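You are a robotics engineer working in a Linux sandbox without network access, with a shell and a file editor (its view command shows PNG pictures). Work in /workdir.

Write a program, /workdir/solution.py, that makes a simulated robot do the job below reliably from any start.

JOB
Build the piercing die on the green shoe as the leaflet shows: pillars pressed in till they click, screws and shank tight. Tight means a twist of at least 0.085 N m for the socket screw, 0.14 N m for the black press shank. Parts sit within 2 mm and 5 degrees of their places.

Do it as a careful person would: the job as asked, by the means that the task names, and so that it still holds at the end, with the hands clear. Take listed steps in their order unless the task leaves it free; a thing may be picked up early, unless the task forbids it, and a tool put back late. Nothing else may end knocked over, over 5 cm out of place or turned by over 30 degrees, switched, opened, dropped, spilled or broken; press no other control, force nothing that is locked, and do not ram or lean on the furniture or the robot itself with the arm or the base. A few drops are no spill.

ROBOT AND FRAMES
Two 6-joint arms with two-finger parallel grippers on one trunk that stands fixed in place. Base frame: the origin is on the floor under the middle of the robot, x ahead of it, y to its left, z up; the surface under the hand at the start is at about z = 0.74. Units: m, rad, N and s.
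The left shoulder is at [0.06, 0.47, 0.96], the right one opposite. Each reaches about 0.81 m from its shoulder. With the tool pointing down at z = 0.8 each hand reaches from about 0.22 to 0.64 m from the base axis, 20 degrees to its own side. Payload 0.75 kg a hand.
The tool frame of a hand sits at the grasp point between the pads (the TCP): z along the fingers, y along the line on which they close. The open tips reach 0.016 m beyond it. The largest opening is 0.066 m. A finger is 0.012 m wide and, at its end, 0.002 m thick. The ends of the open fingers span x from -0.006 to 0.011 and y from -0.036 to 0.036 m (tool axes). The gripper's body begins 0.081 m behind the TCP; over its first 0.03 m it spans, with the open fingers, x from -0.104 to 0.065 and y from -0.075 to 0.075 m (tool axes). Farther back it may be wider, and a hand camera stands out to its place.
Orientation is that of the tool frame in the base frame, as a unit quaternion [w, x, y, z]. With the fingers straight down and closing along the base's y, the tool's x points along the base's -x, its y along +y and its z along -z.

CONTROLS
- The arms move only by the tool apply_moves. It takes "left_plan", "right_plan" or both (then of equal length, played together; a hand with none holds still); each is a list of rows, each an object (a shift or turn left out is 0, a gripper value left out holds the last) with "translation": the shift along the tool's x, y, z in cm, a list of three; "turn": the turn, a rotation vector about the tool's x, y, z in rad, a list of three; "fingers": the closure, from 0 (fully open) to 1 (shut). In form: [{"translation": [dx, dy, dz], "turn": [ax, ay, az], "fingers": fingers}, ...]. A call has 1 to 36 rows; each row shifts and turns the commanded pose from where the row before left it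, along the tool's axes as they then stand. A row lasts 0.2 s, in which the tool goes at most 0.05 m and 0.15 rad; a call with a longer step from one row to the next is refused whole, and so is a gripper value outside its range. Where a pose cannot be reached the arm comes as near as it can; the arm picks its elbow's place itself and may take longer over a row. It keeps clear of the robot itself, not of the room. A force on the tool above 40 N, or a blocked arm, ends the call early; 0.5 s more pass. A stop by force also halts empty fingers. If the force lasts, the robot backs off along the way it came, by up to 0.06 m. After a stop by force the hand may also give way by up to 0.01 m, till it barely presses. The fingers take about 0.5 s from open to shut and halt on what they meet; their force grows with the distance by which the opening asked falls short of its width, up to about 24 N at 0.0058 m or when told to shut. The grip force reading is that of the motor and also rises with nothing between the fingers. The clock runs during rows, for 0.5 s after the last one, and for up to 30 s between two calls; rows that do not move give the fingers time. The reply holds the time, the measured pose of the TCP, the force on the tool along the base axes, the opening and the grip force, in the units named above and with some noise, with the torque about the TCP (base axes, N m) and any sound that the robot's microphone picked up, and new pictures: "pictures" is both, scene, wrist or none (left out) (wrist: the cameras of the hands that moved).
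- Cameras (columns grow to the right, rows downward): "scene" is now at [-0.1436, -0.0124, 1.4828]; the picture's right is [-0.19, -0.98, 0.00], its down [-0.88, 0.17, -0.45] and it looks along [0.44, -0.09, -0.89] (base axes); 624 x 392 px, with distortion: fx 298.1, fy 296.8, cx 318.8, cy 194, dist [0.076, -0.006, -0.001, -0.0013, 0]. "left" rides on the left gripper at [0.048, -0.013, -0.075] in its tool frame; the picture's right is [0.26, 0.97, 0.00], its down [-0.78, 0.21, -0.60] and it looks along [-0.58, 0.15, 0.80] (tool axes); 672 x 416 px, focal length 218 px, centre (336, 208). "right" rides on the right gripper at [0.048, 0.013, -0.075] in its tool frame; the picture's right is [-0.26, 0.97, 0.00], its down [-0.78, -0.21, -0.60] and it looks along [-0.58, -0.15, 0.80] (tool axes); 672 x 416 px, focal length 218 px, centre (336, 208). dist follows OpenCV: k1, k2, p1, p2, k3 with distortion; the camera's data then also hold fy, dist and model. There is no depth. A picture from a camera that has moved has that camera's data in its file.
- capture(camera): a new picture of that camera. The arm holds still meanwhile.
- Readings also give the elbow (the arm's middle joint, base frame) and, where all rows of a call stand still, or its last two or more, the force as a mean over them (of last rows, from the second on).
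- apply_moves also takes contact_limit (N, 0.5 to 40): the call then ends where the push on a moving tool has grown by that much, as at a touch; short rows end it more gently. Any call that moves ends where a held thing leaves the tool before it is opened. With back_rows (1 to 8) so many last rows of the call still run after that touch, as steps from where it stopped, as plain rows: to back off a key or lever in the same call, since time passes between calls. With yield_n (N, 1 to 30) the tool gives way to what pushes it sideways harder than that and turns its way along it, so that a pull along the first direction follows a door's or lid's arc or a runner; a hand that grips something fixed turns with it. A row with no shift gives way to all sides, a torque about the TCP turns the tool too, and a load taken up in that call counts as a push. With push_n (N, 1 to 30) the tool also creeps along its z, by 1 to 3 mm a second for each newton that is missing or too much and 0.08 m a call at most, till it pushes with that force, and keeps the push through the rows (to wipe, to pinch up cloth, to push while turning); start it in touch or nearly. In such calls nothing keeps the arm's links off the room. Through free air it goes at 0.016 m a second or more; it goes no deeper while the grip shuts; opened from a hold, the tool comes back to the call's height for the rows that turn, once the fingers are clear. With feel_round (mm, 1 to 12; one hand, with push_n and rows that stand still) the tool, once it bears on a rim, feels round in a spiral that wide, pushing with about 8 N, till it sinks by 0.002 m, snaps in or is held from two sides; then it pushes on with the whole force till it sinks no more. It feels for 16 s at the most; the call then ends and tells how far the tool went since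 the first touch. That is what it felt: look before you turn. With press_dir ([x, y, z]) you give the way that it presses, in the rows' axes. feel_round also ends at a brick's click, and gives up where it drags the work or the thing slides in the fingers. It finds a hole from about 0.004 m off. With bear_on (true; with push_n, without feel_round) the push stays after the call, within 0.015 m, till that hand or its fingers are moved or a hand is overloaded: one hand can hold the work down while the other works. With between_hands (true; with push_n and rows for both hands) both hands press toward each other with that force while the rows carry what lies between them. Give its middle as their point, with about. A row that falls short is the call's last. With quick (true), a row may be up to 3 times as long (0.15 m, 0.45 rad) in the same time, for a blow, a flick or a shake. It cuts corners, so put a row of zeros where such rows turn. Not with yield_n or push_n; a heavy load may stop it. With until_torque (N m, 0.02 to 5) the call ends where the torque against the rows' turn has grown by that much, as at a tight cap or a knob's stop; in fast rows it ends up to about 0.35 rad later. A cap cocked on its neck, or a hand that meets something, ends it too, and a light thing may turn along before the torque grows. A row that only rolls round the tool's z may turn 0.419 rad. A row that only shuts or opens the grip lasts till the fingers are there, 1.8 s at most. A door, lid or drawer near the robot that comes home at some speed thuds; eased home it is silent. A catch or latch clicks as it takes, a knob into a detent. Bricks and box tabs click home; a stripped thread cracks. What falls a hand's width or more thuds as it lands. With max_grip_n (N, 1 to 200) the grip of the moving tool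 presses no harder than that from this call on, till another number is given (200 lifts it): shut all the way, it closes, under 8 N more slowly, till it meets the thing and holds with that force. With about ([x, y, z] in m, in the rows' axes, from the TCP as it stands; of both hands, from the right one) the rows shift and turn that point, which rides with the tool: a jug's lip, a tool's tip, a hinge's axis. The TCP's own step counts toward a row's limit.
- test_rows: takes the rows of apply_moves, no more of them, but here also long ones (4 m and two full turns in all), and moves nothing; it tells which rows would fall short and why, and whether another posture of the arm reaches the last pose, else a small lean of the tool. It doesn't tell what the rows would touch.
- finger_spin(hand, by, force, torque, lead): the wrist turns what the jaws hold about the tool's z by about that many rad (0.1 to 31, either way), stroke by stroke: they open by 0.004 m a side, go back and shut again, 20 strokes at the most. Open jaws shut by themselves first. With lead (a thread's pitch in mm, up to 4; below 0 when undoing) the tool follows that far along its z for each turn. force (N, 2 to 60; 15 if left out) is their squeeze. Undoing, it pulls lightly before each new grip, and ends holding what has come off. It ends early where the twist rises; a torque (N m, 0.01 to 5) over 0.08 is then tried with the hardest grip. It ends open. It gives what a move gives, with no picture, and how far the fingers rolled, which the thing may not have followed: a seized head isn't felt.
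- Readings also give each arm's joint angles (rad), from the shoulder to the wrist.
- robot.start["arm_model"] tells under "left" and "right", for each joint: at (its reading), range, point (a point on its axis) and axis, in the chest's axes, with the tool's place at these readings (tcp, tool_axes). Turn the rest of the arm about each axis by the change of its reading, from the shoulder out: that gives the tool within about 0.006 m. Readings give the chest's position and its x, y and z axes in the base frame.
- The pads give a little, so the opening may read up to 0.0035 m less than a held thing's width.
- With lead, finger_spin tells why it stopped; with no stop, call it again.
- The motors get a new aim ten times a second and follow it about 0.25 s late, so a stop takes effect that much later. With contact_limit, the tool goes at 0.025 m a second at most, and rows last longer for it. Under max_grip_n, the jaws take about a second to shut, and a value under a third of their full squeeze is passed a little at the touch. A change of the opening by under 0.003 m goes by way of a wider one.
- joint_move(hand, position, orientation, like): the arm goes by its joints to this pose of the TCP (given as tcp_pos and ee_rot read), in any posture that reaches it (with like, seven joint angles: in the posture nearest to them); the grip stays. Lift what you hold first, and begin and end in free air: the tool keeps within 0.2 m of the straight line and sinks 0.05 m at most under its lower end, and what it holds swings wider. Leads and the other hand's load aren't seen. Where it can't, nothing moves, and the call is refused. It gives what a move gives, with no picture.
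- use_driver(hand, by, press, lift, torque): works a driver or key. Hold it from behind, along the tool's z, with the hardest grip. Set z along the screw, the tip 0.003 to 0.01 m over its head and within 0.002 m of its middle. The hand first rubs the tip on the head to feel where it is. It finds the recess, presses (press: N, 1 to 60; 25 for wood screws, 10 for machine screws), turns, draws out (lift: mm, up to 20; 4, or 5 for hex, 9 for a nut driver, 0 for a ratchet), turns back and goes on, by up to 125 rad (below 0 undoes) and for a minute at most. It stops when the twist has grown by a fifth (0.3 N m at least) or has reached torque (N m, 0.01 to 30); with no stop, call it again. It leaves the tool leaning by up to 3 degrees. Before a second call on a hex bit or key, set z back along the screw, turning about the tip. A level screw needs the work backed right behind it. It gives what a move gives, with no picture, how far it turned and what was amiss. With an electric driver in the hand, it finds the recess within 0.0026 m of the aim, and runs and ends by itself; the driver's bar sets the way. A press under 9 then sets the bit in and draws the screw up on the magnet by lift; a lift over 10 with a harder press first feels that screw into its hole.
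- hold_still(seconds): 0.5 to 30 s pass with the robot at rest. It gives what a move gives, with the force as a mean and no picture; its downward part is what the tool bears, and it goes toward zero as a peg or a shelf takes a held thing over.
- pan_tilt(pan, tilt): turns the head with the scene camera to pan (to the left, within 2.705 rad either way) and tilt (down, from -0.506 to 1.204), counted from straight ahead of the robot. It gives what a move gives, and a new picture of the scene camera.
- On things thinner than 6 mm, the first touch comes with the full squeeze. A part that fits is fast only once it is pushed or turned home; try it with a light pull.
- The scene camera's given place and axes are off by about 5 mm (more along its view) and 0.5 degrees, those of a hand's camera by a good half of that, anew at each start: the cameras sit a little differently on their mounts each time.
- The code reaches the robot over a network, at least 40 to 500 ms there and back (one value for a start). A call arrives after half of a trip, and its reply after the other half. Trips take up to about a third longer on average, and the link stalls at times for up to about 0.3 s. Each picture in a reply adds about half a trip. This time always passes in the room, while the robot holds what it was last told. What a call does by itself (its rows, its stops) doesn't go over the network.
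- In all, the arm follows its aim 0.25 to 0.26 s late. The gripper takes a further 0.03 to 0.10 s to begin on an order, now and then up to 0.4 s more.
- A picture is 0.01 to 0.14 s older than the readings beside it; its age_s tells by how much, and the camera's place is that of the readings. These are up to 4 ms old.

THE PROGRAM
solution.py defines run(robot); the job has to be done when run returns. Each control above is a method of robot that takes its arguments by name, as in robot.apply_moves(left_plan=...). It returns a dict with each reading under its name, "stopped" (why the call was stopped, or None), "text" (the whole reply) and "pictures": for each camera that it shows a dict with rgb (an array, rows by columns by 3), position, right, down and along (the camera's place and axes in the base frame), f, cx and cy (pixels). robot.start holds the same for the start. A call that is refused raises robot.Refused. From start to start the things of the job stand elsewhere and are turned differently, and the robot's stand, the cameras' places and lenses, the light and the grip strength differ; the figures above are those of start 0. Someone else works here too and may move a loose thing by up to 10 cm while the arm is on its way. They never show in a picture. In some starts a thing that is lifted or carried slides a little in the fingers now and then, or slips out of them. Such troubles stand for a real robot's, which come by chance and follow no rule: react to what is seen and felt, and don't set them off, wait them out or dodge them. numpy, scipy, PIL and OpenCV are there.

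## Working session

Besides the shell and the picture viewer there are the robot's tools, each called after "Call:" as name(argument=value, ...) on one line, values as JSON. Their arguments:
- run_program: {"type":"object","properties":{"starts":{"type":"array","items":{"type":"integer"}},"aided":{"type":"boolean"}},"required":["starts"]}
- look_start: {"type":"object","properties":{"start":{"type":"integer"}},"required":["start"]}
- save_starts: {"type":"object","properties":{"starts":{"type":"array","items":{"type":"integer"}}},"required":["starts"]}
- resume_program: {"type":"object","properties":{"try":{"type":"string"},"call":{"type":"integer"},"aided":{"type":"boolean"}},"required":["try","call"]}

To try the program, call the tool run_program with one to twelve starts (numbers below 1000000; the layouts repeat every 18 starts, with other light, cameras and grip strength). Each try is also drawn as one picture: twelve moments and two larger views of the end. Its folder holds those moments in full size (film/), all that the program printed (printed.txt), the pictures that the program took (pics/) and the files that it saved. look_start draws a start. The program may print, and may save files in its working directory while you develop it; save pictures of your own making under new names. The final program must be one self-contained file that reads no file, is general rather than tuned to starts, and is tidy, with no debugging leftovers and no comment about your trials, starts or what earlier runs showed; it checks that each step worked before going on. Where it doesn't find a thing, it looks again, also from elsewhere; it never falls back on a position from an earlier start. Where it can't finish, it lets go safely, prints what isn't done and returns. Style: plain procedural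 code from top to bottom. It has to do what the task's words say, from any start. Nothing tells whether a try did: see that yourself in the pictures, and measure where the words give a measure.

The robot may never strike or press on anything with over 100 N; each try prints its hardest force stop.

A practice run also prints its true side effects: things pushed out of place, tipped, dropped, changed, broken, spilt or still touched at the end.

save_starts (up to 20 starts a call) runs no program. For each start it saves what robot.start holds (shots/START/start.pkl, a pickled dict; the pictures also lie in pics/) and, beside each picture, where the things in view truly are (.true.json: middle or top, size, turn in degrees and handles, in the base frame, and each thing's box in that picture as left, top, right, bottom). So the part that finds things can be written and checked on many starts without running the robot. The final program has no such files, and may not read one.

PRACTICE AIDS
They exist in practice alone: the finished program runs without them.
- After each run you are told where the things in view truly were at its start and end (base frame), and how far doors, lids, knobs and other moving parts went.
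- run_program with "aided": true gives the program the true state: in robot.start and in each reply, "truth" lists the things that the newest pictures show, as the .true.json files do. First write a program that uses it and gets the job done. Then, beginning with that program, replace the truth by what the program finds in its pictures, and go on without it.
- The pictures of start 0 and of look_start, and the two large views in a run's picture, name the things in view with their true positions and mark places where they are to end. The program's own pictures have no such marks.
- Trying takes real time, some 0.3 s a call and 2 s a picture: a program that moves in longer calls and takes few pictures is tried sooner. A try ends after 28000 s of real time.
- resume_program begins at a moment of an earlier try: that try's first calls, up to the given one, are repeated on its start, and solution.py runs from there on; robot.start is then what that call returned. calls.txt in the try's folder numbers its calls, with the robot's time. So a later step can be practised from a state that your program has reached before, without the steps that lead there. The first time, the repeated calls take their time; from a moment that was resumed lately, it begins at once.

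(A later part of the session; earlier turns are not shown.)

```bash
cd /workdir; cat src/f_plan.py src/g_hands.py
```

```text
# ---------------------------------------------------------------- planning

BLOCKED = 100
SLENDER = ("screw", "punch")     # held by a thin head, they swivel between the pads under a small side force
# Height of the grip above the part's foot, its depth between the pads and the part's width there, in mm.
GRIPS = {"die plate": (6.7, 5, 56), "stripper": (6.7, 5, 56), "punch plate": (6.7, 5, 42), "blue plate": (6.7, 5, 42),
         "screw": (31, 5, 10), "pillar": (60, 12, 16), "spring": (36, 8, 26), "punch": (51.5, 5, 12.6), "shank": (38, 10, 25)}


def box_points(low, high, step):
    axes = [np.linspace(a, b, (b - a) // step + 2) for a, b in zip(low, high)]
    grid = np.stack(np.meshgrid(*axes), -1).reshape(-1, 3)
    return grid[((grid == low) | (grid == high)).any(1)] * MM


BODY = np.vstack([box_points((-17, -75, -104), (17, 75, -81), 10), box_points((32, -30, -102), (70, 30, -66), 10),
                  box_points((-106, -36, -150), (-50, 36, -98), 14), box_points((-35, -35, -235), (35, 35, -100), 24)])
WEDGE = np.array([(x, y, 16 - back) for back in range(0, 89, 6) for y in (0, min(2 + 0.42 * back, 26))
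                  for x in np.linspace(max(-5 - 0.33 * back, -27), min(8 + 0.27 * back, 27), 5)]) * MM
SLEEVE = np.array([(0, 0, -40), (30, 0, -20), (-30, 0, -20), (0, 30, -20), (0, -30, -20)]) * MM


def hand_points(hand, T, opening):
    """Points on the hand and the forearm, and the room that each of them should be given."""
    finger = WEDGE + [0, opening / 2, 0]
    points = np.vstack([BODY, finger, finger * [1, -1, 1]])
    forearm = SHOULDER[hand] + np.linspace(0.65, 1, 9)[:, None, None] * wrist_of(hand, T) + SLEEVE
    room = np.clip(0.002 + 0.2 * (0.016 - points[:, 2]), 0, 0.016)
    return np.vstack([carry(T, points), *forearm]), np.r_[room, np.full(45, 0.016)]


def body_points(thing):
    x, y, z = (thing["size"] / MM * [0.5, 0.5, 1]).round().astype(int)
    return box_points((-x, -y, 0), (x, y, z), 12)


def crowding(points, room, ignore=()):
    """A cost for how little of their room the table and the things on it leave these points."""
    gaps = [points[:, 2] - TABLE]
    low, high = points.min(0) - room.max(), points.max(0) + room.max()
    for name, thing in things.items():
        corners = carry(thing["T"], thing["hull"])
        if name not in ignore and (corners.min(0) < high).all() and (corners.max(0) > low).all():
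            near = points[:, 2] - room < corners[:, 2].max()
            gaps.append(room.copy())
            gaps[-1][near] = distance(thing, points[near])
    shares = np.clip((gaps / room).min(1), -1, 1)
    return (8 * (1 - shares) ** 2 + BLOCKED * (gaps < 0.35 * room - 0.0015).any(1)).sum()


def grasp_pose(point, yaw, lean, depth):
    """The tool's pose with a point in the middle of the pads, at a depth behind their tips."""
    return tool_pose(point, yaw, lean) @ pose((-0.0015, 0, depth - 0.016))


def grasps(name):
    """The tool's poses in a part's frame for holding it, each with a cost."""
    height, depth, width = np.array(GRIPS[kind_of(name)]) * MM
    for arm in arms.values():
        if arm["held"] == name:
            return [(inv(arm["grip"]), 0)]
    if "sections" not in things[name]:
        return [(grasp_pose((0, 0, height + (0.1 * abs(lean) + shallow) * MM), 0, lean * DEG, depth),
                 (lean / 20) ** 2 + 3 * shallow) for shallow in (0, 2, 3.5) for lean in range(-15, 31, 5)]
    found = []
    for lean in np.arange(-140, 141, 5) * DEG:
        cost = min((lean / 0.7) ** 2, 3)
        found.append((grasp_pose((0, 0, height), 0, lean, depth), cost))
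        if abs(lean) > 0.6:
            over_table = (width / 2 - 0.0013 - 0.0065 * abs(np.cos(lean))) / abs(np.sin(lean))
            if over_table < depth:
                found.append((grasp_pose((0, 0, height), 0, lean, over_table), cost + 4))
    return found


def opening_for(name):
    return min(OPEN, (GRIPS[kind_of(name)][2] + 16) * MM)


def stand_off(name):
    """The tool's step back from a grasp that takes the fingers clear of the part."""
    return pose((0, 0, GRIPS[kind_of(name)][0] * MM - things[name]["size"][2] - 0.04))


def entry_at(name, T):
    """How far a part at T has to rise to come free of all holes and pins."""
    feet = carry(T, [(x, y, 0) for x, y, _ in things[name].get("holes", [(0, 0, 0)])])
    rises = np.arange(0.0005, 0.1, 0.0005)
    points = feet + rises[:, None, None] * [0, 0, 1]
    inside = [(distance(other, points) < 0).any(1) for key, other in things.items() if key not in (name, "handle", "leaflet")]
    return rises[np.any(inside, 0)].max(initial=0)


def stances(name, T, hands=HANDS):
    """For each hand and grasp, the least cost of taking a part from T or putting it there, and the spin that gives it."""
    back, rise, opening, found = stand_off(name), entry_at(name, T) + 0.02, opening_for(name), {}
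    for hand in hands:
        spins = np.arange(0, 2 * np.pi, np.pi / 12 if "sections" in things[name] else np.pi)
        if "sections" in things[name] and abs(T[2, 2]) > 0.9:
            spins = np.sign(T[2, 2]) * (bearing(hand, T[:3, 3]) - heading(T)) + np.arange(48) * np.pi / 24
        spun = np.array([T @ about_z(spin) for spin in spins])
        for number, (grasp, cost) in enumerate(grasps(name)):
            tools = zip(spins, spun @ grasp)
            options = [(max(strain(hand, P) for P in (G, G @ back, raised(G, rise))), spin, G)
                       for spin, G in tools if G[2, 2] < -0.3 and strain(hand, G) < 12]
            best = BLOCKED
            for awkward, spin, G in sorted(options, key=lambda option: option[0]):
                total = awkward
                for P in (G, G @ back, raised(G, rise)):
                    if total < best:
                        total = max(total, awkward + crowding(*hand_points(hand, P, opening), [name]))
                if total < best:
                    best, found[hand, number] = total, (total + cost / 2, spin)
    return found


def transfer(name, here, there):
    """The cheapest way to carry a part between two places, from the stances at both."""
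    ways = [dict(cost=here[key][0] + there[key][0], hand=key[0], number=key[1], spins=(here[key][1], there[key][1]))
            for key in here if key in there]
    way = min(ways, key=lambda way: way["cost"], default=dict(cost=np.inf, number=0))
    return dict(way, name=name, grasp=grasps(name)[way["number"]][0])


def spare_spot(name, hand):
    """The freest place on the table within a hand's easy reach, away from the shoe's lane."""
    middle = things["shoe"]["T"][1, 3]
    spots = np.array([(x, middle + y, TABLE + 0.005) for x in np.arange(0.24, 0.6, 0.01) for y in np.arange(-0.46, 0.46, 0.01)])
    gaps = np.min([distance(thing, spots) for key, thing in things.items() if key != name], 0) - things[name]["size"][0] / 2
    reach = np.hypot(*(spots - SHOULDER[hand])[:, :2].T)
    merit = np.minimum(gaps, 0.07) - 0.3 * np.maximum(abs(reach - 0.38) - 0.08, 0) - 0.02 * abs(reach - 0.38)
    merit -= 0.5 * np.maximum(0.22 - abs(spots[:, 1] - middle), 0)
    return next(spots[index, :2] for index in np.argsort(-merit) if on_table(spots[index], 0.05))


def detour(name, here, goal=None):
    """The cheapest way to set a part down on a spare spot, counting the way on from there to its goal."""
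    thing, best = things[name], dict(cost=np.inf)
    spots = {hand: spare_spot(name, hand) for hand in {key[0] for key in here}}
    for hand, spot in spots.items():
        if "sections" in thing:
            rests = [(lying(thing, spot, yaw), 5) for yaw in np.arange(12) * np.pi / 6]
            rests[:0] = [] if kind_of(name) == "punch" else [(pose((*spot, TABLE)), 0)]
        else:
            rests = [(about_z(yaw, (*spot, TABLE)), 0) for yaw in np.arange(4) * np.pi / 4]
        for T, cost in rests:
            if cost < best["cost"]:
                there = stances(name, T, [hand])
                way = transfer(name, here, there)
                way["cost"] += cost + (0 if goal is None else transfer(name, there, goal)["cost"])
                best = min(best, dict(way, target=T), key=lambda way: way["cost"])
    return best


def route(hand, T):
    """Joint readings up from here and across to a pose above T, by the lowest way that is clear; and that pose."""
    start, arm, best = tool_now(hand), arms[hand], (np.inf,)
    share = np.linspace(0, 1, 17)[:, None]
    for extra in (0, 0.02, 0.04, 0.06, 0.08, 0.11, 0.14, 0.18):
        height = max(start[2, 3], T[2, 3]) + extra
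        A, B = raised(start, height - start[2, 3]), raised(T, height - T[2, 3])
        for bend in (0, 0.5):
            across = (1 - share) * inverse(hand, A) + share * inverse(hand, B)
            across = np.clip(across + bend * np.sin(np.pi * share) * [0, -0.5, 1, 0, -0.5, 0], JOINT_LOW, JOINT_HIGH)
            cost = 8 * extra + bend
            for q in across:
                if cost < best[0]:
                    tool = forward(hand, q + arm["offset"])[0]
                    points = hand_points(hand, tool, arm["opening"])[0]
                    if arm["held"]:
                        points = np.vstack([points, carry(tool @ arm["grip"], body_points(things[arm["held"]]))])
                    cost += crowding(points, np.full(len(points), 0.028), [arm["held"]]) / 2
            if cost < best[0]:
                best = cost, A, across, B
    _, A, across, B = best
    return straight(hand, start, A) + paced(across), B


# ---------------------------------------------------------------- fine moves and looks

PARK = {hand: tool_pose((0.25, 0.48 * SIDE[hand], 1.03), 0, 0) for hand in HANDS}
# Where the left hand looks from (x, y, z, yaw, lean); the right one mirrors it.
OUTLOOKS = [(0.27, 0.30, 1.00, 0, 0), (0.35, 0.27, 0.93, -90, 0), (0.40, 0.28, 0.98, 0, 5), (0.50, 0.28, 0.99, 0, 20),
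            (0.48, 0.10, 0.98, -10, 25), (0.45, 0.10, 0.93, -70, 35), (0.38, 0.02, 0.93, -90, 10), (0.38, 0.08, 0.97, 0, 12),
            (0.33, 0.15, 0.93, 20, 30), (0.36, 0.15, 0.93, 80, 0), (0.29, 0.06, 0.97, 0, 0), (0.36, 0.12, 0.93, -50, -15)]


def view_in(reply, hand):
    picture = reply["pictures"][hand]
    return dict(hand=hand, q=arms[hand]["q"].copy(), opening=arms[hand]["opening"], rgb=picture["rgb"], f=picture["f"],
                centre=np.array([picture["cx"], picture["cy"]]) - 0.5, table=np.log([150, 145, 115.0]))


def stay(hand, rows=1, **options):
    return follow({hand: [arms[hand]["q"]] * rows}, touching=True, **options)


def look(hand):
    return view_in(stay(hand, pictures="wrist"), hand)


def settle(hand, T, tolerance):
    """Take out what the joints' friction has left of the way to T. Returns the distance that remains."""
    for _ in range(3):
        error = twist(inv(tool_now(hand)) @ T)
        if np.linalg.norm(error[:3]) < tolerance and np.linalg.norm(error[3:]) < 0.012 or np.linalg.norm(error[:3]) > 0.02:
            break
        follow({hand: [inverse(hand, T)]}, relax=True)
    return np.linalg.norm((tool_now(hand) - T)[:3, 3])


def travel(hand, T, fingers=None):
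    """Go to T over everything that stands between; the fingers take their opening before the way down."""
    for _ in range(3):
        path, above = route(hand, T)
        if not follow({hand: path})["cut"] and not follow({hand: straight(hand, above, T)}, True, fingers=fingers)["cut"]:
            return
        reset_command(hand, raised(tool_now(hand), 0.01))
    raise Trouble(f"the way of the {hand} arm is blocked")


def park(but=None):
    for hand in HANDS:
        if hand != but and np.linalg.norm((tool_now(hand) - PARK[hand])[:3, 3]) > 0.05:
            travel(hand, PARK[hand])


def survey(again):
    """Pictures of the whole table from both hands. Each time again they are taken from other places."""
    dx, dy, dz = [(0, 0, 0), (-0.03, 0.04, 0.01), (0, -0.04, 0.03)][again % 3]
    views = []
    for hand in HANDS:
        park()
        for x, y, z, yaw, lean in OUTLOOKS:
            T = tool_pose((x + dx, (y + dy) * SIDE[hand], z + dz), yaw * DEG * SIDE[hand], lean * DEG)
            path = paced([arms[hand]["q"], inverse(hand, T)])
            views.append(view_in(follow({hand: path}, True, fingers=OPEN, pictures="wrist"), hand))
    park()
    return views


def refit(view, thing, spread):
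    """Take a thing's pose from a close view, if that shows it."""
    result = fit(view, thing, spread)
    if result["score"] > 0.48:
        thing["T"] = result["T"]
    return result["score"] > 0.48


def refit_die(view, shift=1.5, yaw=0.6):
    """Take the die's pose from a close view; a wider search has to fit better to be believed."""
    for widen, enough, count in ((1, 0.48, 0), (4, 0.62, 100)):
        result = fit(view, die(), spread_of(shift * widen, 0.5, 0.15, yaw * widen))
        if result["score"] > enough and result["count"] > count:
            move_die(result["T"])
            return True
    return False


def find_die(hand, shift=1.5, yaw=0.6):
    """Look where the die is; returns the view."""
    view = look(hand)
    refit_die(view, shift, yaw)
    return view


def refit_held(view):
    """Measure how the part sits in the fingers; it can slide along the pads and swivel between them.

    Returns whether it sits much as it did."""
    arm, tool = arms[view["hand"]], tool_now(view["hand"])
    thing = things[arm["held"]]
    best = dict(T=thing["T"], score=0.7 if kind_of(arm["held"]) == "screw" else 0.4)
    trials = [(0.7, 1, 0), (2.5, 4, 0), (7, 14, 0)] + [(5, 10, angle) for angle in (-25, 25, -50, 50, -75, 75)]
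    seen = 0
    for slide, swivel, angle in trials:
        if best["score"] > 0.8 or angle and seen > 0.45:
            break
        G = inv(about_y(angle * DEG) @ arm["grip"])
        lever = np.block([[G[:3, :3], np.cross(G[:3, 3], G[:3, :3].T).T], [np.zeros((3, 3)), G[:3, :3]]])
        spread = np.diag(np.r_[np.r_[slide, 1, slide] * MM, np.r_[1, swivel, 1] * DEG] ** 2)
        result = fit(view, thing, lever @ spread @ lever.T, tool @ inv(G))
        best = result if result["score"] > max(best["score"] + 0.08, 0.62 * bool(angle)) else best
        seen = max(seen, result["score"] * (not angle))
    change = twist(inv(thing["T"]) @ best["T"])
    thing["T"], arm["grip"] = best["T"], inv(tool) @ best["T"]
    return np.linalg.norm(change[:3]) < 0.008 and np.linalg.norm(change[3:]) < 6 * DEG


def wrist_step(hand, point, shift, yaw=0.0):
    """Joint readings that shift a point of the tool sideways and turn it about the vertical, by the wrist alone."""
    T, J = forward(hand, arms[hand]["q"] + arms[hand]["offset"])
    slide = J[:3, 3:] + np.cross(J[3:, 3:].T, point - T[:3, 3]).T
    A = np.vstack([slide[:2], 0.06 * J[5, 3:]])
    step = np.linalg.solve(A.T @ A + 0.008 ** 2 * np.eye(3), A.T @ np.r_[shift[:2], 0.06 * yaw])
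    return arms[hand]["q"] + np.r_[0, 0, 0, step]


def elbow_step(hand, point, shift):
    """Joint readings that shift a point of the tool a little, without the shoulder and its wide friction band."""
    T, J = forward(hand, arms[hand]["q"] + arms[hand]["offset"])
    slide = J[:3, 2:5] + np.cross(J[3:, 2:5].T, point - T[:3, 3]).T
    step = np.linalg.solve(slide.T @ slide + 0.008 ** 2 * np.eye(3), slide.T @ shift)
    return arms[hand]["q"] + np.r_[0, 0, step, 0]


def wrapped(angle):
    return (angle + np.pi) % (2 * np.pi) - np.pi


def sunk(hand, q, depth):
    """Joint readings lower by depth through the shoulder alone, which presses without twisting the hand."""
    return q + [0, depth / np.hypot(*(tool_now(hand)[:2, 3] - SHOULDER[hand][:2])), 0, 0, 0, 0]


def off_aim(hand, aim):
    """Where the foot of the held part is, and the shift and turn that it lacks to its aim."""
    thing = things[arms[hand]["held"]]
    yaw = 0.0 if "sections" in thing else wrapped(heading(aim) - heading(thing["T"]))
    return thing["T"][:3, 3], aim[:2, 3] - thing["T"][:2, 3], yaw


def trim(hand, aim, tries=2):
    for _ in range(tries):
        foot, shift, yaw = off_aim(hand, aim)
        if np.hypot(*shift) + 0.06 * abs(yaw) < 0.7 * MM:
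            break
        follow({hand: [wrist_step(hand, foot, shift, yaw)]}, touching=True)


def stir(hand, aim, reach, press, turns=3):
    """Rub the held part round its aim in a growing spiral while bearing on it lightly.

    A slender part is rubbed only along the line on which the fingers close, where it cannot swivel."""
    foot, shift, yaw = off_aim(hand, aim)
    name, across = arms[hand]["held"], tool_now(hand)[:2, 1]
    sway = 0.0 if "sections" in things[name] else min(reach / 0.2, 0.7 * DEG)
    start, path = random.uniform(0, 2 * np.pi), []
    for k in range(1, 6 * turns + 1):
        share, angle = k / (6 * turns), start + k * np.pi / 3
        circle = reach * share * np.array([np.cos(angle), np.sin(angle)])
        if kind_of(name) in SLENDER:
            circle = across * (across @ circle)
        path.append(sunk(hand, wrist_step(hand, foot, shift + circle, yaw + sway * np.sqrt(share) * np.sin(1.4 * k)), press))
    path += [sunk(hand, wrist_step(hand, foot, shift, yaw), press)] * 2
    return follow({hand: path}, touching=True, rub=1.0)


def dip(hand, depth, **options):
    return follow({hand: [sunk(hand, arms[hand]["q"], depth * share) for share in (0.3, 0.65, 1)]}, touching=True, **options)
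```

```bash
cd /workdir; cat src/h_carry.py
```

```text
# ---------------------------------------------------------------- carrying a part

def holds(hand, name):
    return abs(arms[hand]["opening"] - (GRIPS[kind_of(name)][2] - 1) * MM) < 0.003


def withdraw(hand, opening, step):
    """Open the fingers and step back."""
    stay(hand, relax=True)
    arms[hand]["held"] = None
    move(hand, tool_now(hand) @ step, 0.4, touching=True, fingers=opening)
    reset_command(hand, tool_now(hand))


def draw_out(hand, S):
    """Lift the held part clear of its place S; where it binds, stir it loose."""
    name = arms[hand]["held"]
    clear, line = S[2, 3] + entry_at(name, S) + 0.01, tool_now(hand)
    for _ in range(9):
        before = things[name]["T"][2, 3]
        if before > clear:
            return
        step = min(clear + 0.008 - before, 0.025)
        move(hand, raised(line, tool_now(hand)[2, 3] + step - line[2, 3]), 0.35, touching=True)
        if things[name]["T"][2, 3] < before + 0.3 * step:
            stir(hand, things[name]["T"], 0.001, -0.005, 1)
    withdraw(hand, opening_for(name), stand_off(name))
    raise Missing(name + " does not come free")


def pick_up(way):
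    name, hand, thing = way["name"], way["hand"], things[way["name"]]
    park(but=hand)
    thing["T"] = thing["T"] @ about_z(way["spins"][0])
    travel(hand, thing["T"] @ way["grasp"] @ stand_off(name), opening_for(name))
    if not refit(look(hand), thing, spread_of(3, 0.7, 0.3, 2, thing["T"])):
        raise Missing(name + " is no longer where it was")
    G = thing["T"] @ way["grasp"]
    settle(hand, G @ stand_off(name), 3 * MM)
    move(hand, G, 0.4, relax=True)
    if settle(hand, G, 1 * MM) < 4 * MM:
        stay(hand, fingers=0)
    if not holds(hand, name):
        withdraw(hand, opening_for(name), stand_off(name))
        raise Missing(name + " did not come between the fingers")
    arms[hand].update(held=name, grip=inv(tool_now(hand)) @ thing["T"])
    draw_out(hand, thing["T"])
    refit_held(look(hand))


def feed(hand, S, entry):
    """Lower the held part to S, stirring it wherever it catches. Returns how high above S it stays."""
    name, grip = arms[hand]["held"], arms[hand]["grip"]
    thing, slender = things[name], kind_of(name) in SLENDER

    def height():
        return thing["T"][2, 3] - S[2, 3]

    move(hand, raised(S, entry + 0.004) @ inv(grip), 0.3)
    gap, out = max(height() - entry, 0), S[:2, 3] - SHOULDER[hand][:2]
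    swing = out * gap * (SHOULDER[hand][2] - thing["T"][2, 3]) / (out @ out)
    trim(hand, pose((*swing, 0)) @ S)
    dip(hand, max(height() - entry, 0) + 0.003)
    if 0 < entry < 0.006:       # too shallow to tell by the height whether the part is in
        for reach in (0.002, 0.0035):
            stir(hand, S, reach, 0.0025)
    caught, stirs, line = height() > entry - 0.002, 0, None
    while height() > 0.0012 and not thing.get("clicked") and stirs < (2 if slender or line is None else 4) + (not caught):
        if caught:
            stirs += 1
            reach = 0.001 + stirs * (0.0005 if slender else 0.001)
            press = 0.0025 + 0.0015 * stirs * (line is not None)
            stir(hand, thing["T"] if height() < entry - 0.003 else S, reach, press, 1 + stirs + (not slender))
        before = height()
        if before < -0.001:
            break
        if before < entry - 0.005:
            line = tool_now(hand) if line is None else line
            step = min(before + 0.002, 0.008 if slender else 0.012)
            move(hand, raised(line, tool_now(hand)[2, 3] - step - line[2, 3]), 0.25, touching=True)
        else:
            step = min(before + 0.002, 0.004)
            dip(hand, step)
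        caught = before - height() < 0.4 * min(step, before)
        stirs *= before - height() < 0.005
    return height()


def press_home(hand):
    """Press the held pillar until it clicks. If it seems to sink far, it is only giving way in the fingers."""
    thing = things[arms[hand]["held"]]
    lowest = thing["T"][2, 3] - 0.006
    for depth in (0.008, 0.012, 0.016, 0.02, 0.02):
        if thing.get("clicked") or thing["T"][2, 3] < lowest:
            break
        dip(hand, depth)
        if depth > 0.015 and not thing.get("clicked"):
            stir(hand, thing["T"], 0.002, 0.012, 2)
    return thing.get("clicked", False)


def hover_over(hand, S):
    """Hold the part above its place S, wherever it now sits in the fingers. Returns a view from there."""
    name = arms[hand]["held"]
    for _ in range(3):
        hover = raised(S, entry_at(name, S) + 0.02) @ inv(arms[hand]["grip"])
        if strain(hand, hover) + crowding(*hand_points(hand, hover, arms[hand]["opening"]), [name]) > BLOCKED:
            break
        travel(hand, hover)
        view = look(hand)
        if refit_held(view):
            return view
    raise Trouble(name + " has turned too far in the fingers")


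def set_down(hand, target, seated):
    """Put the held part at a target, given on the die or on the table, let go and see where it is."""
    name = arms[hand]["held"]
    thing = things[name]

    def place():
        return on_die(target) if seated else target

    for aside in np.array([0, 1.3, -1.3, 0, 2.6, -2.6]) * MM * ("sections" in thing):
        view = hover_over(hand, place())
        if seated:
            refit_die(view)
        aim = pose(aside * np.cross(tool_now(hand)[:3, 1], (0, 0, 1))) @ place()
        height = feed(hand, aim, entry_at(name, place()))
        if -0.004 < height < 0.003 and (kind_of(name) != "pillar" or not seated or press_home(hand)) or thing.get("clicked"):
            break
        draw_out(hand, place())
    else:
        raise Trouble(name + " does not go in")
    withdraw(hand, opening_for(name), stand_off(name))
    thing["T"], view = place(), look(hand)
    if seated:
        refit_die(view)
        thing["T"] = place()
    if not refit(view, thing, spread_of(0.7 if seated else 2, 4 if seated else 0.7, 1, 1, thing["T"])):
        raise Missing(name + " is not seen where it was put")


def put_aside():
    """Set down what a hand still holds: on its old place in the rack or on its rest, else on a spare spot."""
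    for hand, arm in arms.items():
        if arm["held"]:
            name, here, home = arm["held"], {(hand, 0): (0, 0)}, things[arm["held"]].get("home")
            way = dict(transfer(name, here, {} if home is None else stances(name, home, [hand])), target=home)
            if way["cost"] > 14:
                way = min(way, detour(name, here), key=lambda way: way["cost"])
            if way["cost"] == np.inf:
                raise Trouble("there is no place for " + name)
            set_down(hand, way["target"] @ about_z(way["spins"][1]), False)


def look_for(name, places, again):
    """Find a part anew: at the places where it may have stayed, else anywhere on the table."""
    views, thing = survey(again), things.pop(name)
    move_die(locate(views, die(), things["shoe"]["T"], spread_of(3, 0.5, 0.2, 1.5))[0])
    twins = [other for other in things.values() if (other["size"][:2] == thing["size"][:2]).all()]

    def believed(found):
        return [(T, score) for T, score in found
                if score > 0.62 and all(distance(twin, centre_of(dict(thing, T=T))) > 0.003 for twin in twins)]

    found = believed(locate(views, thing, T, spread_of(3, 3, 2, 3, T), 5) for T in places)
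    if not found and "sections" in thing:
        found = believed(candidates(sifted(views, thing["colour"]), kind_of(name), "upright", TABLE))
    for apart in (True, False) if "sections" in thing else (False,):
        if max((score for _, score in found), default=0) < 0.7:
            found += believed(fallen_poses(views, thing, apart))
    things[name] = thing
    if not found:
        raise Missing("not seen: " + name)
    thing["T"] = max(found, key=lambda entry: entry[1])[0]


def off_seat(name, seat):
    """How far a part is above its seat on the die; infinite where it is not over that seat."""
    error = inv(on_die(seat)) @ things[name]["T"]
    askew = 0 if "sections" in things[name] else abs(error[1, 0])
    if np.hypot(*error[:2, 3]) > 0.0035 or error[2, 2] < np.cos(3.5 * DEG) or askew > 0.04 or error[2, 3] < -0.004:
        return np.inf
    if kind_of(name) == "pillar":
        return 0 if things[name].get("clicked") else np.inf
    return error[2, 3]


def best_way(name, target):
    """The way to carry a part to a target on the die: directly where that suits a hand, else by a spare spot."""
    here = stances(name, things[name]["T"])
    goal = None if target is None else stances(name, on_die(target))
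    way = dict(transfer(name, here, goal or {}), target=target, seated=True)
    if way["cost"] > 14:
        other = detour(name, here, goal)
        if other["cost"] + 6 < way["cost"]:
            way = dict(other, seated=False)
    if way["cost"] == np.inf:
        raise Missing("no hand can get at " + name)
    return way


def bring(name, seat=None, early=0.0, finish=None):
    """Bring a part to its seat on the die, letting go of it early above that, and finish it there.

    With no seat, bring it to a spare spot."""
    places, lost = [things[name]["T"]], 0
    for _ in range(9):
        try:
            if lost:
                look_for(name, places, lost - 1)
                lost = 0
            put_aside()
            if seat is not None and off_seat(name, seat) < 0.003 + early * bool(finish):
                return finish(name, seat, early) if finish else None
            way = best_way(name, None if seat is None else raised(seat, early))
            target = way["target"] @ about_z(way["spins"][1])
            places = [things[name]["T"], on_die(target) if way["seated"] else target]
            pick_up(way)
            set_down(way["hand"], target, way["seated"])
            if seat is None:
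                return None
        except Trouble as trouble:
            print(trouble)
            lost += bool(lost) or isinstance(trouble, Missing)
    raise Trouble(name + " could not be put in its place")
```

```bash
cd /workdir; cat src/i_job.py
```

```text
# ---------------------------------------------------------------- screwing

# Pitch and depth of the grip on the head (mm), and the twist to be read at the wrist (N m), friction included.
THREADS = {"screw": (1.0, 4, 0.21), "shank": (1.5, 12, 0.26)}
STROKE = 2.6


def roll(hand, angle, **options):
    """Turn the last joint alone, to an angle counted the way that tightens."""
    q, end = arms[hand]["q"], -SIDE[hand] * angle
    angles = np.linspace(q[5], end, int(abs(end - q[5]) / 0.4) + 2)[1:]
    return follow({hand: [np.r_[q[:5], a] for a in angles]}, touching=True, **options)


def rolled(hand):
    return -SIDE[hand] * arms[hand]["q"][5]


def centre_on(hand, point, slack):
    """Bring the middle between the fingertips to a point, or up to slack below it."""
    for _ in range(4):
        tips = carry(tool_now(hand), (0, 0, 0.016))
        shift = point - tips
        shift[2] -= np.clip(shift[2], 0, slack)
        if shift[2] < -0.0025:
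            dip(hand, -shift[2] - 0.0015)
        elif np.hypot(*shift[:2]) > 0.0009 or abs(shift[2]) > 0.0005:
            follow({hand: [elbow_step(hand, tips, shift)]}, touching=True)
        else:
            break


def tighten(hand, name, head, tight):
    """Turn on in small steps until the twist is reached, or until the head stands fast and its corners part the pads.

    The pads' middle is kept over the head, which would otherwise work its way out of them."""
    stay(hand, fingers=0)
    twists, narrowest = [0.0], arms[hand]["opening"]
    while holds(hand, name) and rolled(hand) < STROKE:
        pads, along = carry(tool_now(hand), (0.002, 0, 0.016)), tool_now(hand)[:3, 0]
        q = wrist_step(hand, pads, along * (along @ (head - pads))) - [0, 0, 0, 0, 0, 0.22 * SIDE[hand]]
        twists.append(follow({hand: [q]}, touching=True)[hand + "_wrist_torque"][2])
        narrowest = min(narrowest, arms[hand]["opening"])
        if min(twists[-2:]) >= tight or arms[hand]["opening"] > narrowest + 0.3 * MM and max(twists[-3:]) > 0.15:
            return True
    return False


def screw_down(name, seat, length):
    """Turn a part that stands in its thread down by the thread's length, and tighten it twice."""
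    thing, (pitch, depth, tight) = things[name], THREADS[kind_of(name)]
    opening, lead = (GRIPS[kind_of(name)][2] + 8) * MM, pitch * MM / (2 * np.pi)

    def tips(height):
        return carry(on_die(seat), (0, 0, thing["size"][2] - depth * MM + max(height, 0)))

    def upright(hand, height):
        return tool_pose(tips(height + 0.016), bearing(hand, tips(0)) + STROKE, 0)

    hand = min(HANDS, key=lambda hand: np.linalg.norm(wrist_of(hand, upright(hand, 0))))
    to_go, firm = length / lead, 0
    park(but=hand)
    for attempt in range(4):
        travel(hand, upright(hand, max(to_go * lead, 0) + depth * MM + 0.02), opening)
        find_die(hand)
        move(hand, upright(hand, max(to_go * lead, 0) + 0.002), 0.3)
        while to_go > -25:
            centre_on(hand, tips(to_go * lead), max(to_go * lead - 0.001, 0))
            start, back = rolled(hand), -STROKE
            if to_go > 3.5 and not attempt:
                roll(hand, min(STROKE, start + to_go - 2), fingers=0)
            elif tighten(hand, name, tips(0), tight):
                firm += 1
                back += (rolled(hand) + STROKE - 0.45) % (np.pi / 3)       # a fresh grip, on the head's flats
            if firm == 2 or not holds(hand, name):
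                break
            to_go -= rolled(hand) - start
            roll(hand, back, fingers=opening)
        withdraw(hand, opening, stand_off(name))
        if firm == 2:
            return
        if to_go <= -25:
            break
    raise Missing(name + " does not get tight")


# ---------------------------------------------------------------- sliding the die

WORK_X = 0.345      # with the shoe this near, a hand can stand upright over each of its threads
SHARES = np.linspace(0, 1, 7)


def loose_parts():
    return [name for names in SMALL_PARTS for name in names if "seat" not in things[name]]


def lane(start, end):
    """Points that the shoe passes through between two shifts."""
    body = carry(things["shoe"]["T"], body_points(things["shoe"]))
    return np.vstack([body + shift for shift in np.linspace(start, end, 11)])


def work_shift():
    """The shift that brings the shoe into good reach of both arms, with a free way there and straight back."""
    x, y = things["shoe"]["T"][:2, 3]

    def cost(shift):
        points = np.vstack([lane(0, shift), lane(shift, shift * (0.1, 1, 0))]) + [0, 0, 0.016]
        tight = crowding(points, np.full(len(points), 0.015), loose_parts() + ["shoe", "dowel 1", "dowel 2"])
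        return tight + 30 * max(abs(y + shift[1]) - 0.04, 0) + 10 * abs(shift[1])

    return min((np.array([WORK_X - x, aside, 0]) for aside in np.linspace(-0.025, 0.025, 11)), key=cost)


def handhold(hand, point, depth, opening, shift):
    """The tool's pose on the die at a point of it that suits a hand best along the die's way and keeps it to its side."""
    touched = loose_parts() + ["shoe", "dowel 1", "dowel 2"]
    moving = touched + [name for name, thing in things.items() if "seat" in thing]
    S = things["shoe"]["T"]

    def cost(T):
        aside = (SIDE[hand] * (carry(T, BODY) - S[:3, 3])[:, 1]).min()
        poses = [pose(share * shift) @ T for share in SHARES]
        return (max(strain(hand, P) + crowding(*hand_points(hand, P, opening), moving) for P in poses)
                + crowding(*hand_points(hand, T, opening), touched) + 8 * (1 + T[2, 2]) + 2000 * max(0.022 - aside, 0))

    return inv(S) @ min((grasp_pose(carry(S, np.array(point) * MM), -SIDE[hand] * yaw * DEG, lean * DEG, depth)
                         for yaw in range(30, 91, 10) for lean in range(20, 61, 5)), key=cost)


def slide_die(handholds, shift, gap):
    """Move both hands by a shift, the die following them after a gap; then see where it has got to.

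    The die's drag and the joints' friction may add up to a stop on force; a few of these are ridden out."""
    starts, length = {hand: on_die(T) for hand, T in handholds.items()}, np.linalg.norm(shift)
    done, stops = 0.0, 0
    while done < 1 and stops < 6 and (gap or min(arm["opening"] for arm in arms.values()) > 0.003):
        shares = np.unique(np.minimum(done + np.arange(1, 16) * 0.003 / length, 1))
        lifts = np.clip(0.4 * (shares * length - gap), 0, 0.5 * gap)     # a pushing finger would bear down on the die
        paths = {hand: [inverse(hand, raised(pose(share * shift) @ T, lift)) for share, lift in zip(shares, lifts)]
                 for hand, T in starts.items()}
        done = shares[-1]
        if follow(paths, touching=True)["cut"]:
            done = min((tool_now(hand) - T)[:3, 3] @ shift for hand, T in starts.items()) / length ** 2
            stops += 1
    moved = np.mean([(tool_now(hand) - T)[:3, 3] for hand, T in starts.items()], 0)
    move_die(pose(moved * max(1 - gap / np.linalg.norm(moved), 0)) @ things["shoe"]["T"])
    for hand in HANDS:
        withdraw(hand, 0 if gap else 0.026, pose((0, 0, -0.06)))
    views = [view_in(stay(hand, fingers=OPEN, pictures="wrist"), hand) for hand in HANDS]
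    if not all([refit_die(view, 4, 2) for view in views]):
        move_die(locate(survey(0), die(), things["shoe"]["T"], spread_of(15, 0.5, 0.2, 6))[0])


def dowel_holds(shift):
    return {hand: handhold(hand, (x, y, 36), 0.005, 0.026, shift) for hand, (x, y) in zip(HANDS, DOWELS)}


def in_the_way(shift):
    """The loose parts that the shoe or the hands would come near while drawing it."""
    hands = np.vstack([hand_points(hand, pose(share * shift) @ on_die(T), 0.026)[0]
                       for hand, T in dowel_holds(shift).items() for share in SHARES])
    start, passed, found = lane(0, 0 * shift), lane(0, shift), []
    for name in loose_parts():
        gap = distance(things[name], passed).min()
        if gap < 0.015 or gap < min(0.03, distance(things[name], start).min() - 0.003) or distance(things[name], hands).min() < 0.012:
            found.append(name)
    return sorted(found, key=lambda name: -things[name]["size"][2])


def take_dowel(hand, T):
    travel(hand, on_die(T) @ pose((0, 0, -0.045)), 0.026)
    find_die(hand, 2.5, 1)
    move(hand, on_die(T), 0.4, relax=True)
    if settle(hand, on_die(T), 1.5 * MM) < 5 * MM:
        stay(hand, fingers=0)
    return 0.003 < arms[hand]["opening"] < 0.008


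def draw_near():
    """Clear the shoe's lane and draw the shoe toward the robot by its two dowels."""
    shift = work_shift()
    goal = things["shoe"]["T"][:3, 3] + shift
    for _ in range(9):
        blocking = in_the_way(shift)
        if blocking:
            bring(blocking[0])
            continue
        handholds = dowel_holds(shift)
        if all([take_dowel(hand, T) for hand, T in handholds.items()]):
            slide_die(handholds, shift, 0)
        else:
            for hand in HANDS:
                withdraw(hand, 0.026, pose((0, 0, -0.06)))
        shift = goal - things["shoe"]["T"][:3, 3]
        if np.linalg.norm(shift) < 0.015:
            return
    raise Trouble("the shoe could not be drawn near")


def push_back(home):
    """Push the die straight back to where the shoe stood, with the shut fingers against its near face."""
    for _ in range(4):
        park()
        length = (home - things["shoe"]["T"])[0, 3]
        if length < 0.025:
            break
        shift = np.array([length + 0.003, 0, 0])
        handholds = {hand: handhold(hand, (-80 * SIDE[hand], -62, 12), 0, 0, shift) for hand in HANDS}
        for hand, T in handholds.items():
            travel(hand, on_die(T) @ pose((0, 0, -0.03)), 0)
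            move(hand, on_die(T), 0.4, relax=True)
            settle(hand, on_die(T), 2 * MM)
        slide_die(handholds, shift, 0.01)
    if np.linalg.norm((home - things["shoe"]["T"])[:3, 3]) > 0.045:
        raise Trouble("the die does not go back to its place")


# ---------------------------------------------------------------- the job

# The leaflet's steps: the kind of part, its seat on the shoe, and how far above that the fingers let go of it (mm).
STEPS = ([("die plate", (0, 0, 22), 0), ("stripper", (0, 0, 33), 0)]
         + [("screw", (x, y, 15), 6) for x, y in SCREW_HOLES]
         + [("pillar", (x, y, 5.5), 0) for x, y in PILLAR_HOLES[::-1]]
         + [("spring", (x, y, 26), 0) for x, y in PILLAR_HOLES]
         + [("punch plate", (0, 0, 72), 0)]
         + [("punch", (x, y, 38), 1.5) for x, y in PUNCH_HOLES[::-1]]
         + [("blue plate", (0, 0, 92), 0), ("shank", (0, 0, 92.5), 5)])


def start_up(robot):
    link["robot"] = robot
    things.clear()
    add_thing("base", pose((-0.006, 0, TABLE)))
    for hand in HANDS:
        arms[hand] = dict(offset=np.zeros(6), mount=CAMERA[hand], held=None)
    for hand in sorted(HANDS, key=lambda hand: -SIDE[hand] * robot.start[hand + "_tcp_pos"][1]):
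        reset_command(hand, PARK[hand])


def map_everything():
    stages = [map_shoe, map_table, map_plates, map_rack, map_block, map_small_parts]
    for again in range(4):
        views = survey(again)
        try:
            while stages:
                stages[0](views)
                stages.pop(0)
            return
        except Trouble as trouble:
            print(trouble)
    raise Trouble("not everything was found")


def do_step(kind, seat, early):
    """Put the handiest part of a kind on its seat, and screw it down if it has a thread."""
    seat, early = seat_at(*seat), early * MM
    names = [name for name, thing in things.items() if kind_of(name) == kind and "seat" not in thing]
    if len(names) > 1:
        goal = stances(names[0], on_die(raised(seat, early)))
        names.sort(key=lambda name: transfer(name, stances(name, things[name]["T"]), goal)["cost"])
    bring(names[0], seat, early, screw_down if kind in THREADS else None)
    join_die(names[0], seat)


def let_go():
    """Set down whatever is still held: in a good place or, failing that, right below."""
    try:
        put_aside()
    except Trouble:
        for hand, arm in arms.items():
            if arm["held"]:
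                foot = things[arm["held"]]["T"][2, 3]
                move(hand, raised(tool_now(hand), TABLE - foot), 0.3, touching=True, contact_limit=15)
                withdraw(hand, opening_for(arm["held"]), stand_off(arm["held"]))


def run(robot):
    steps, home = list(STEPS), None
    try:
        start_up(robot)
        map_everything()
        home = things["shoe"]["T"]
        draw_near()
        while steps:
            do_step(*steps[0])
            steps.pop(0)
    except (Trouble, robot.Refused) as trouble:
        print(f"Stopped: {trouble}. Not done: {', '.join(step[0] for step in steps)}.")
    for ending in (let_go, lambda: home is None or push_back(home), park):
        try:
            ending()
        except (Trouble, robot.Refused) as trouble:
            print(f"Not done: {trouble}.")
    if not steps:
        print("The die is built.")
```

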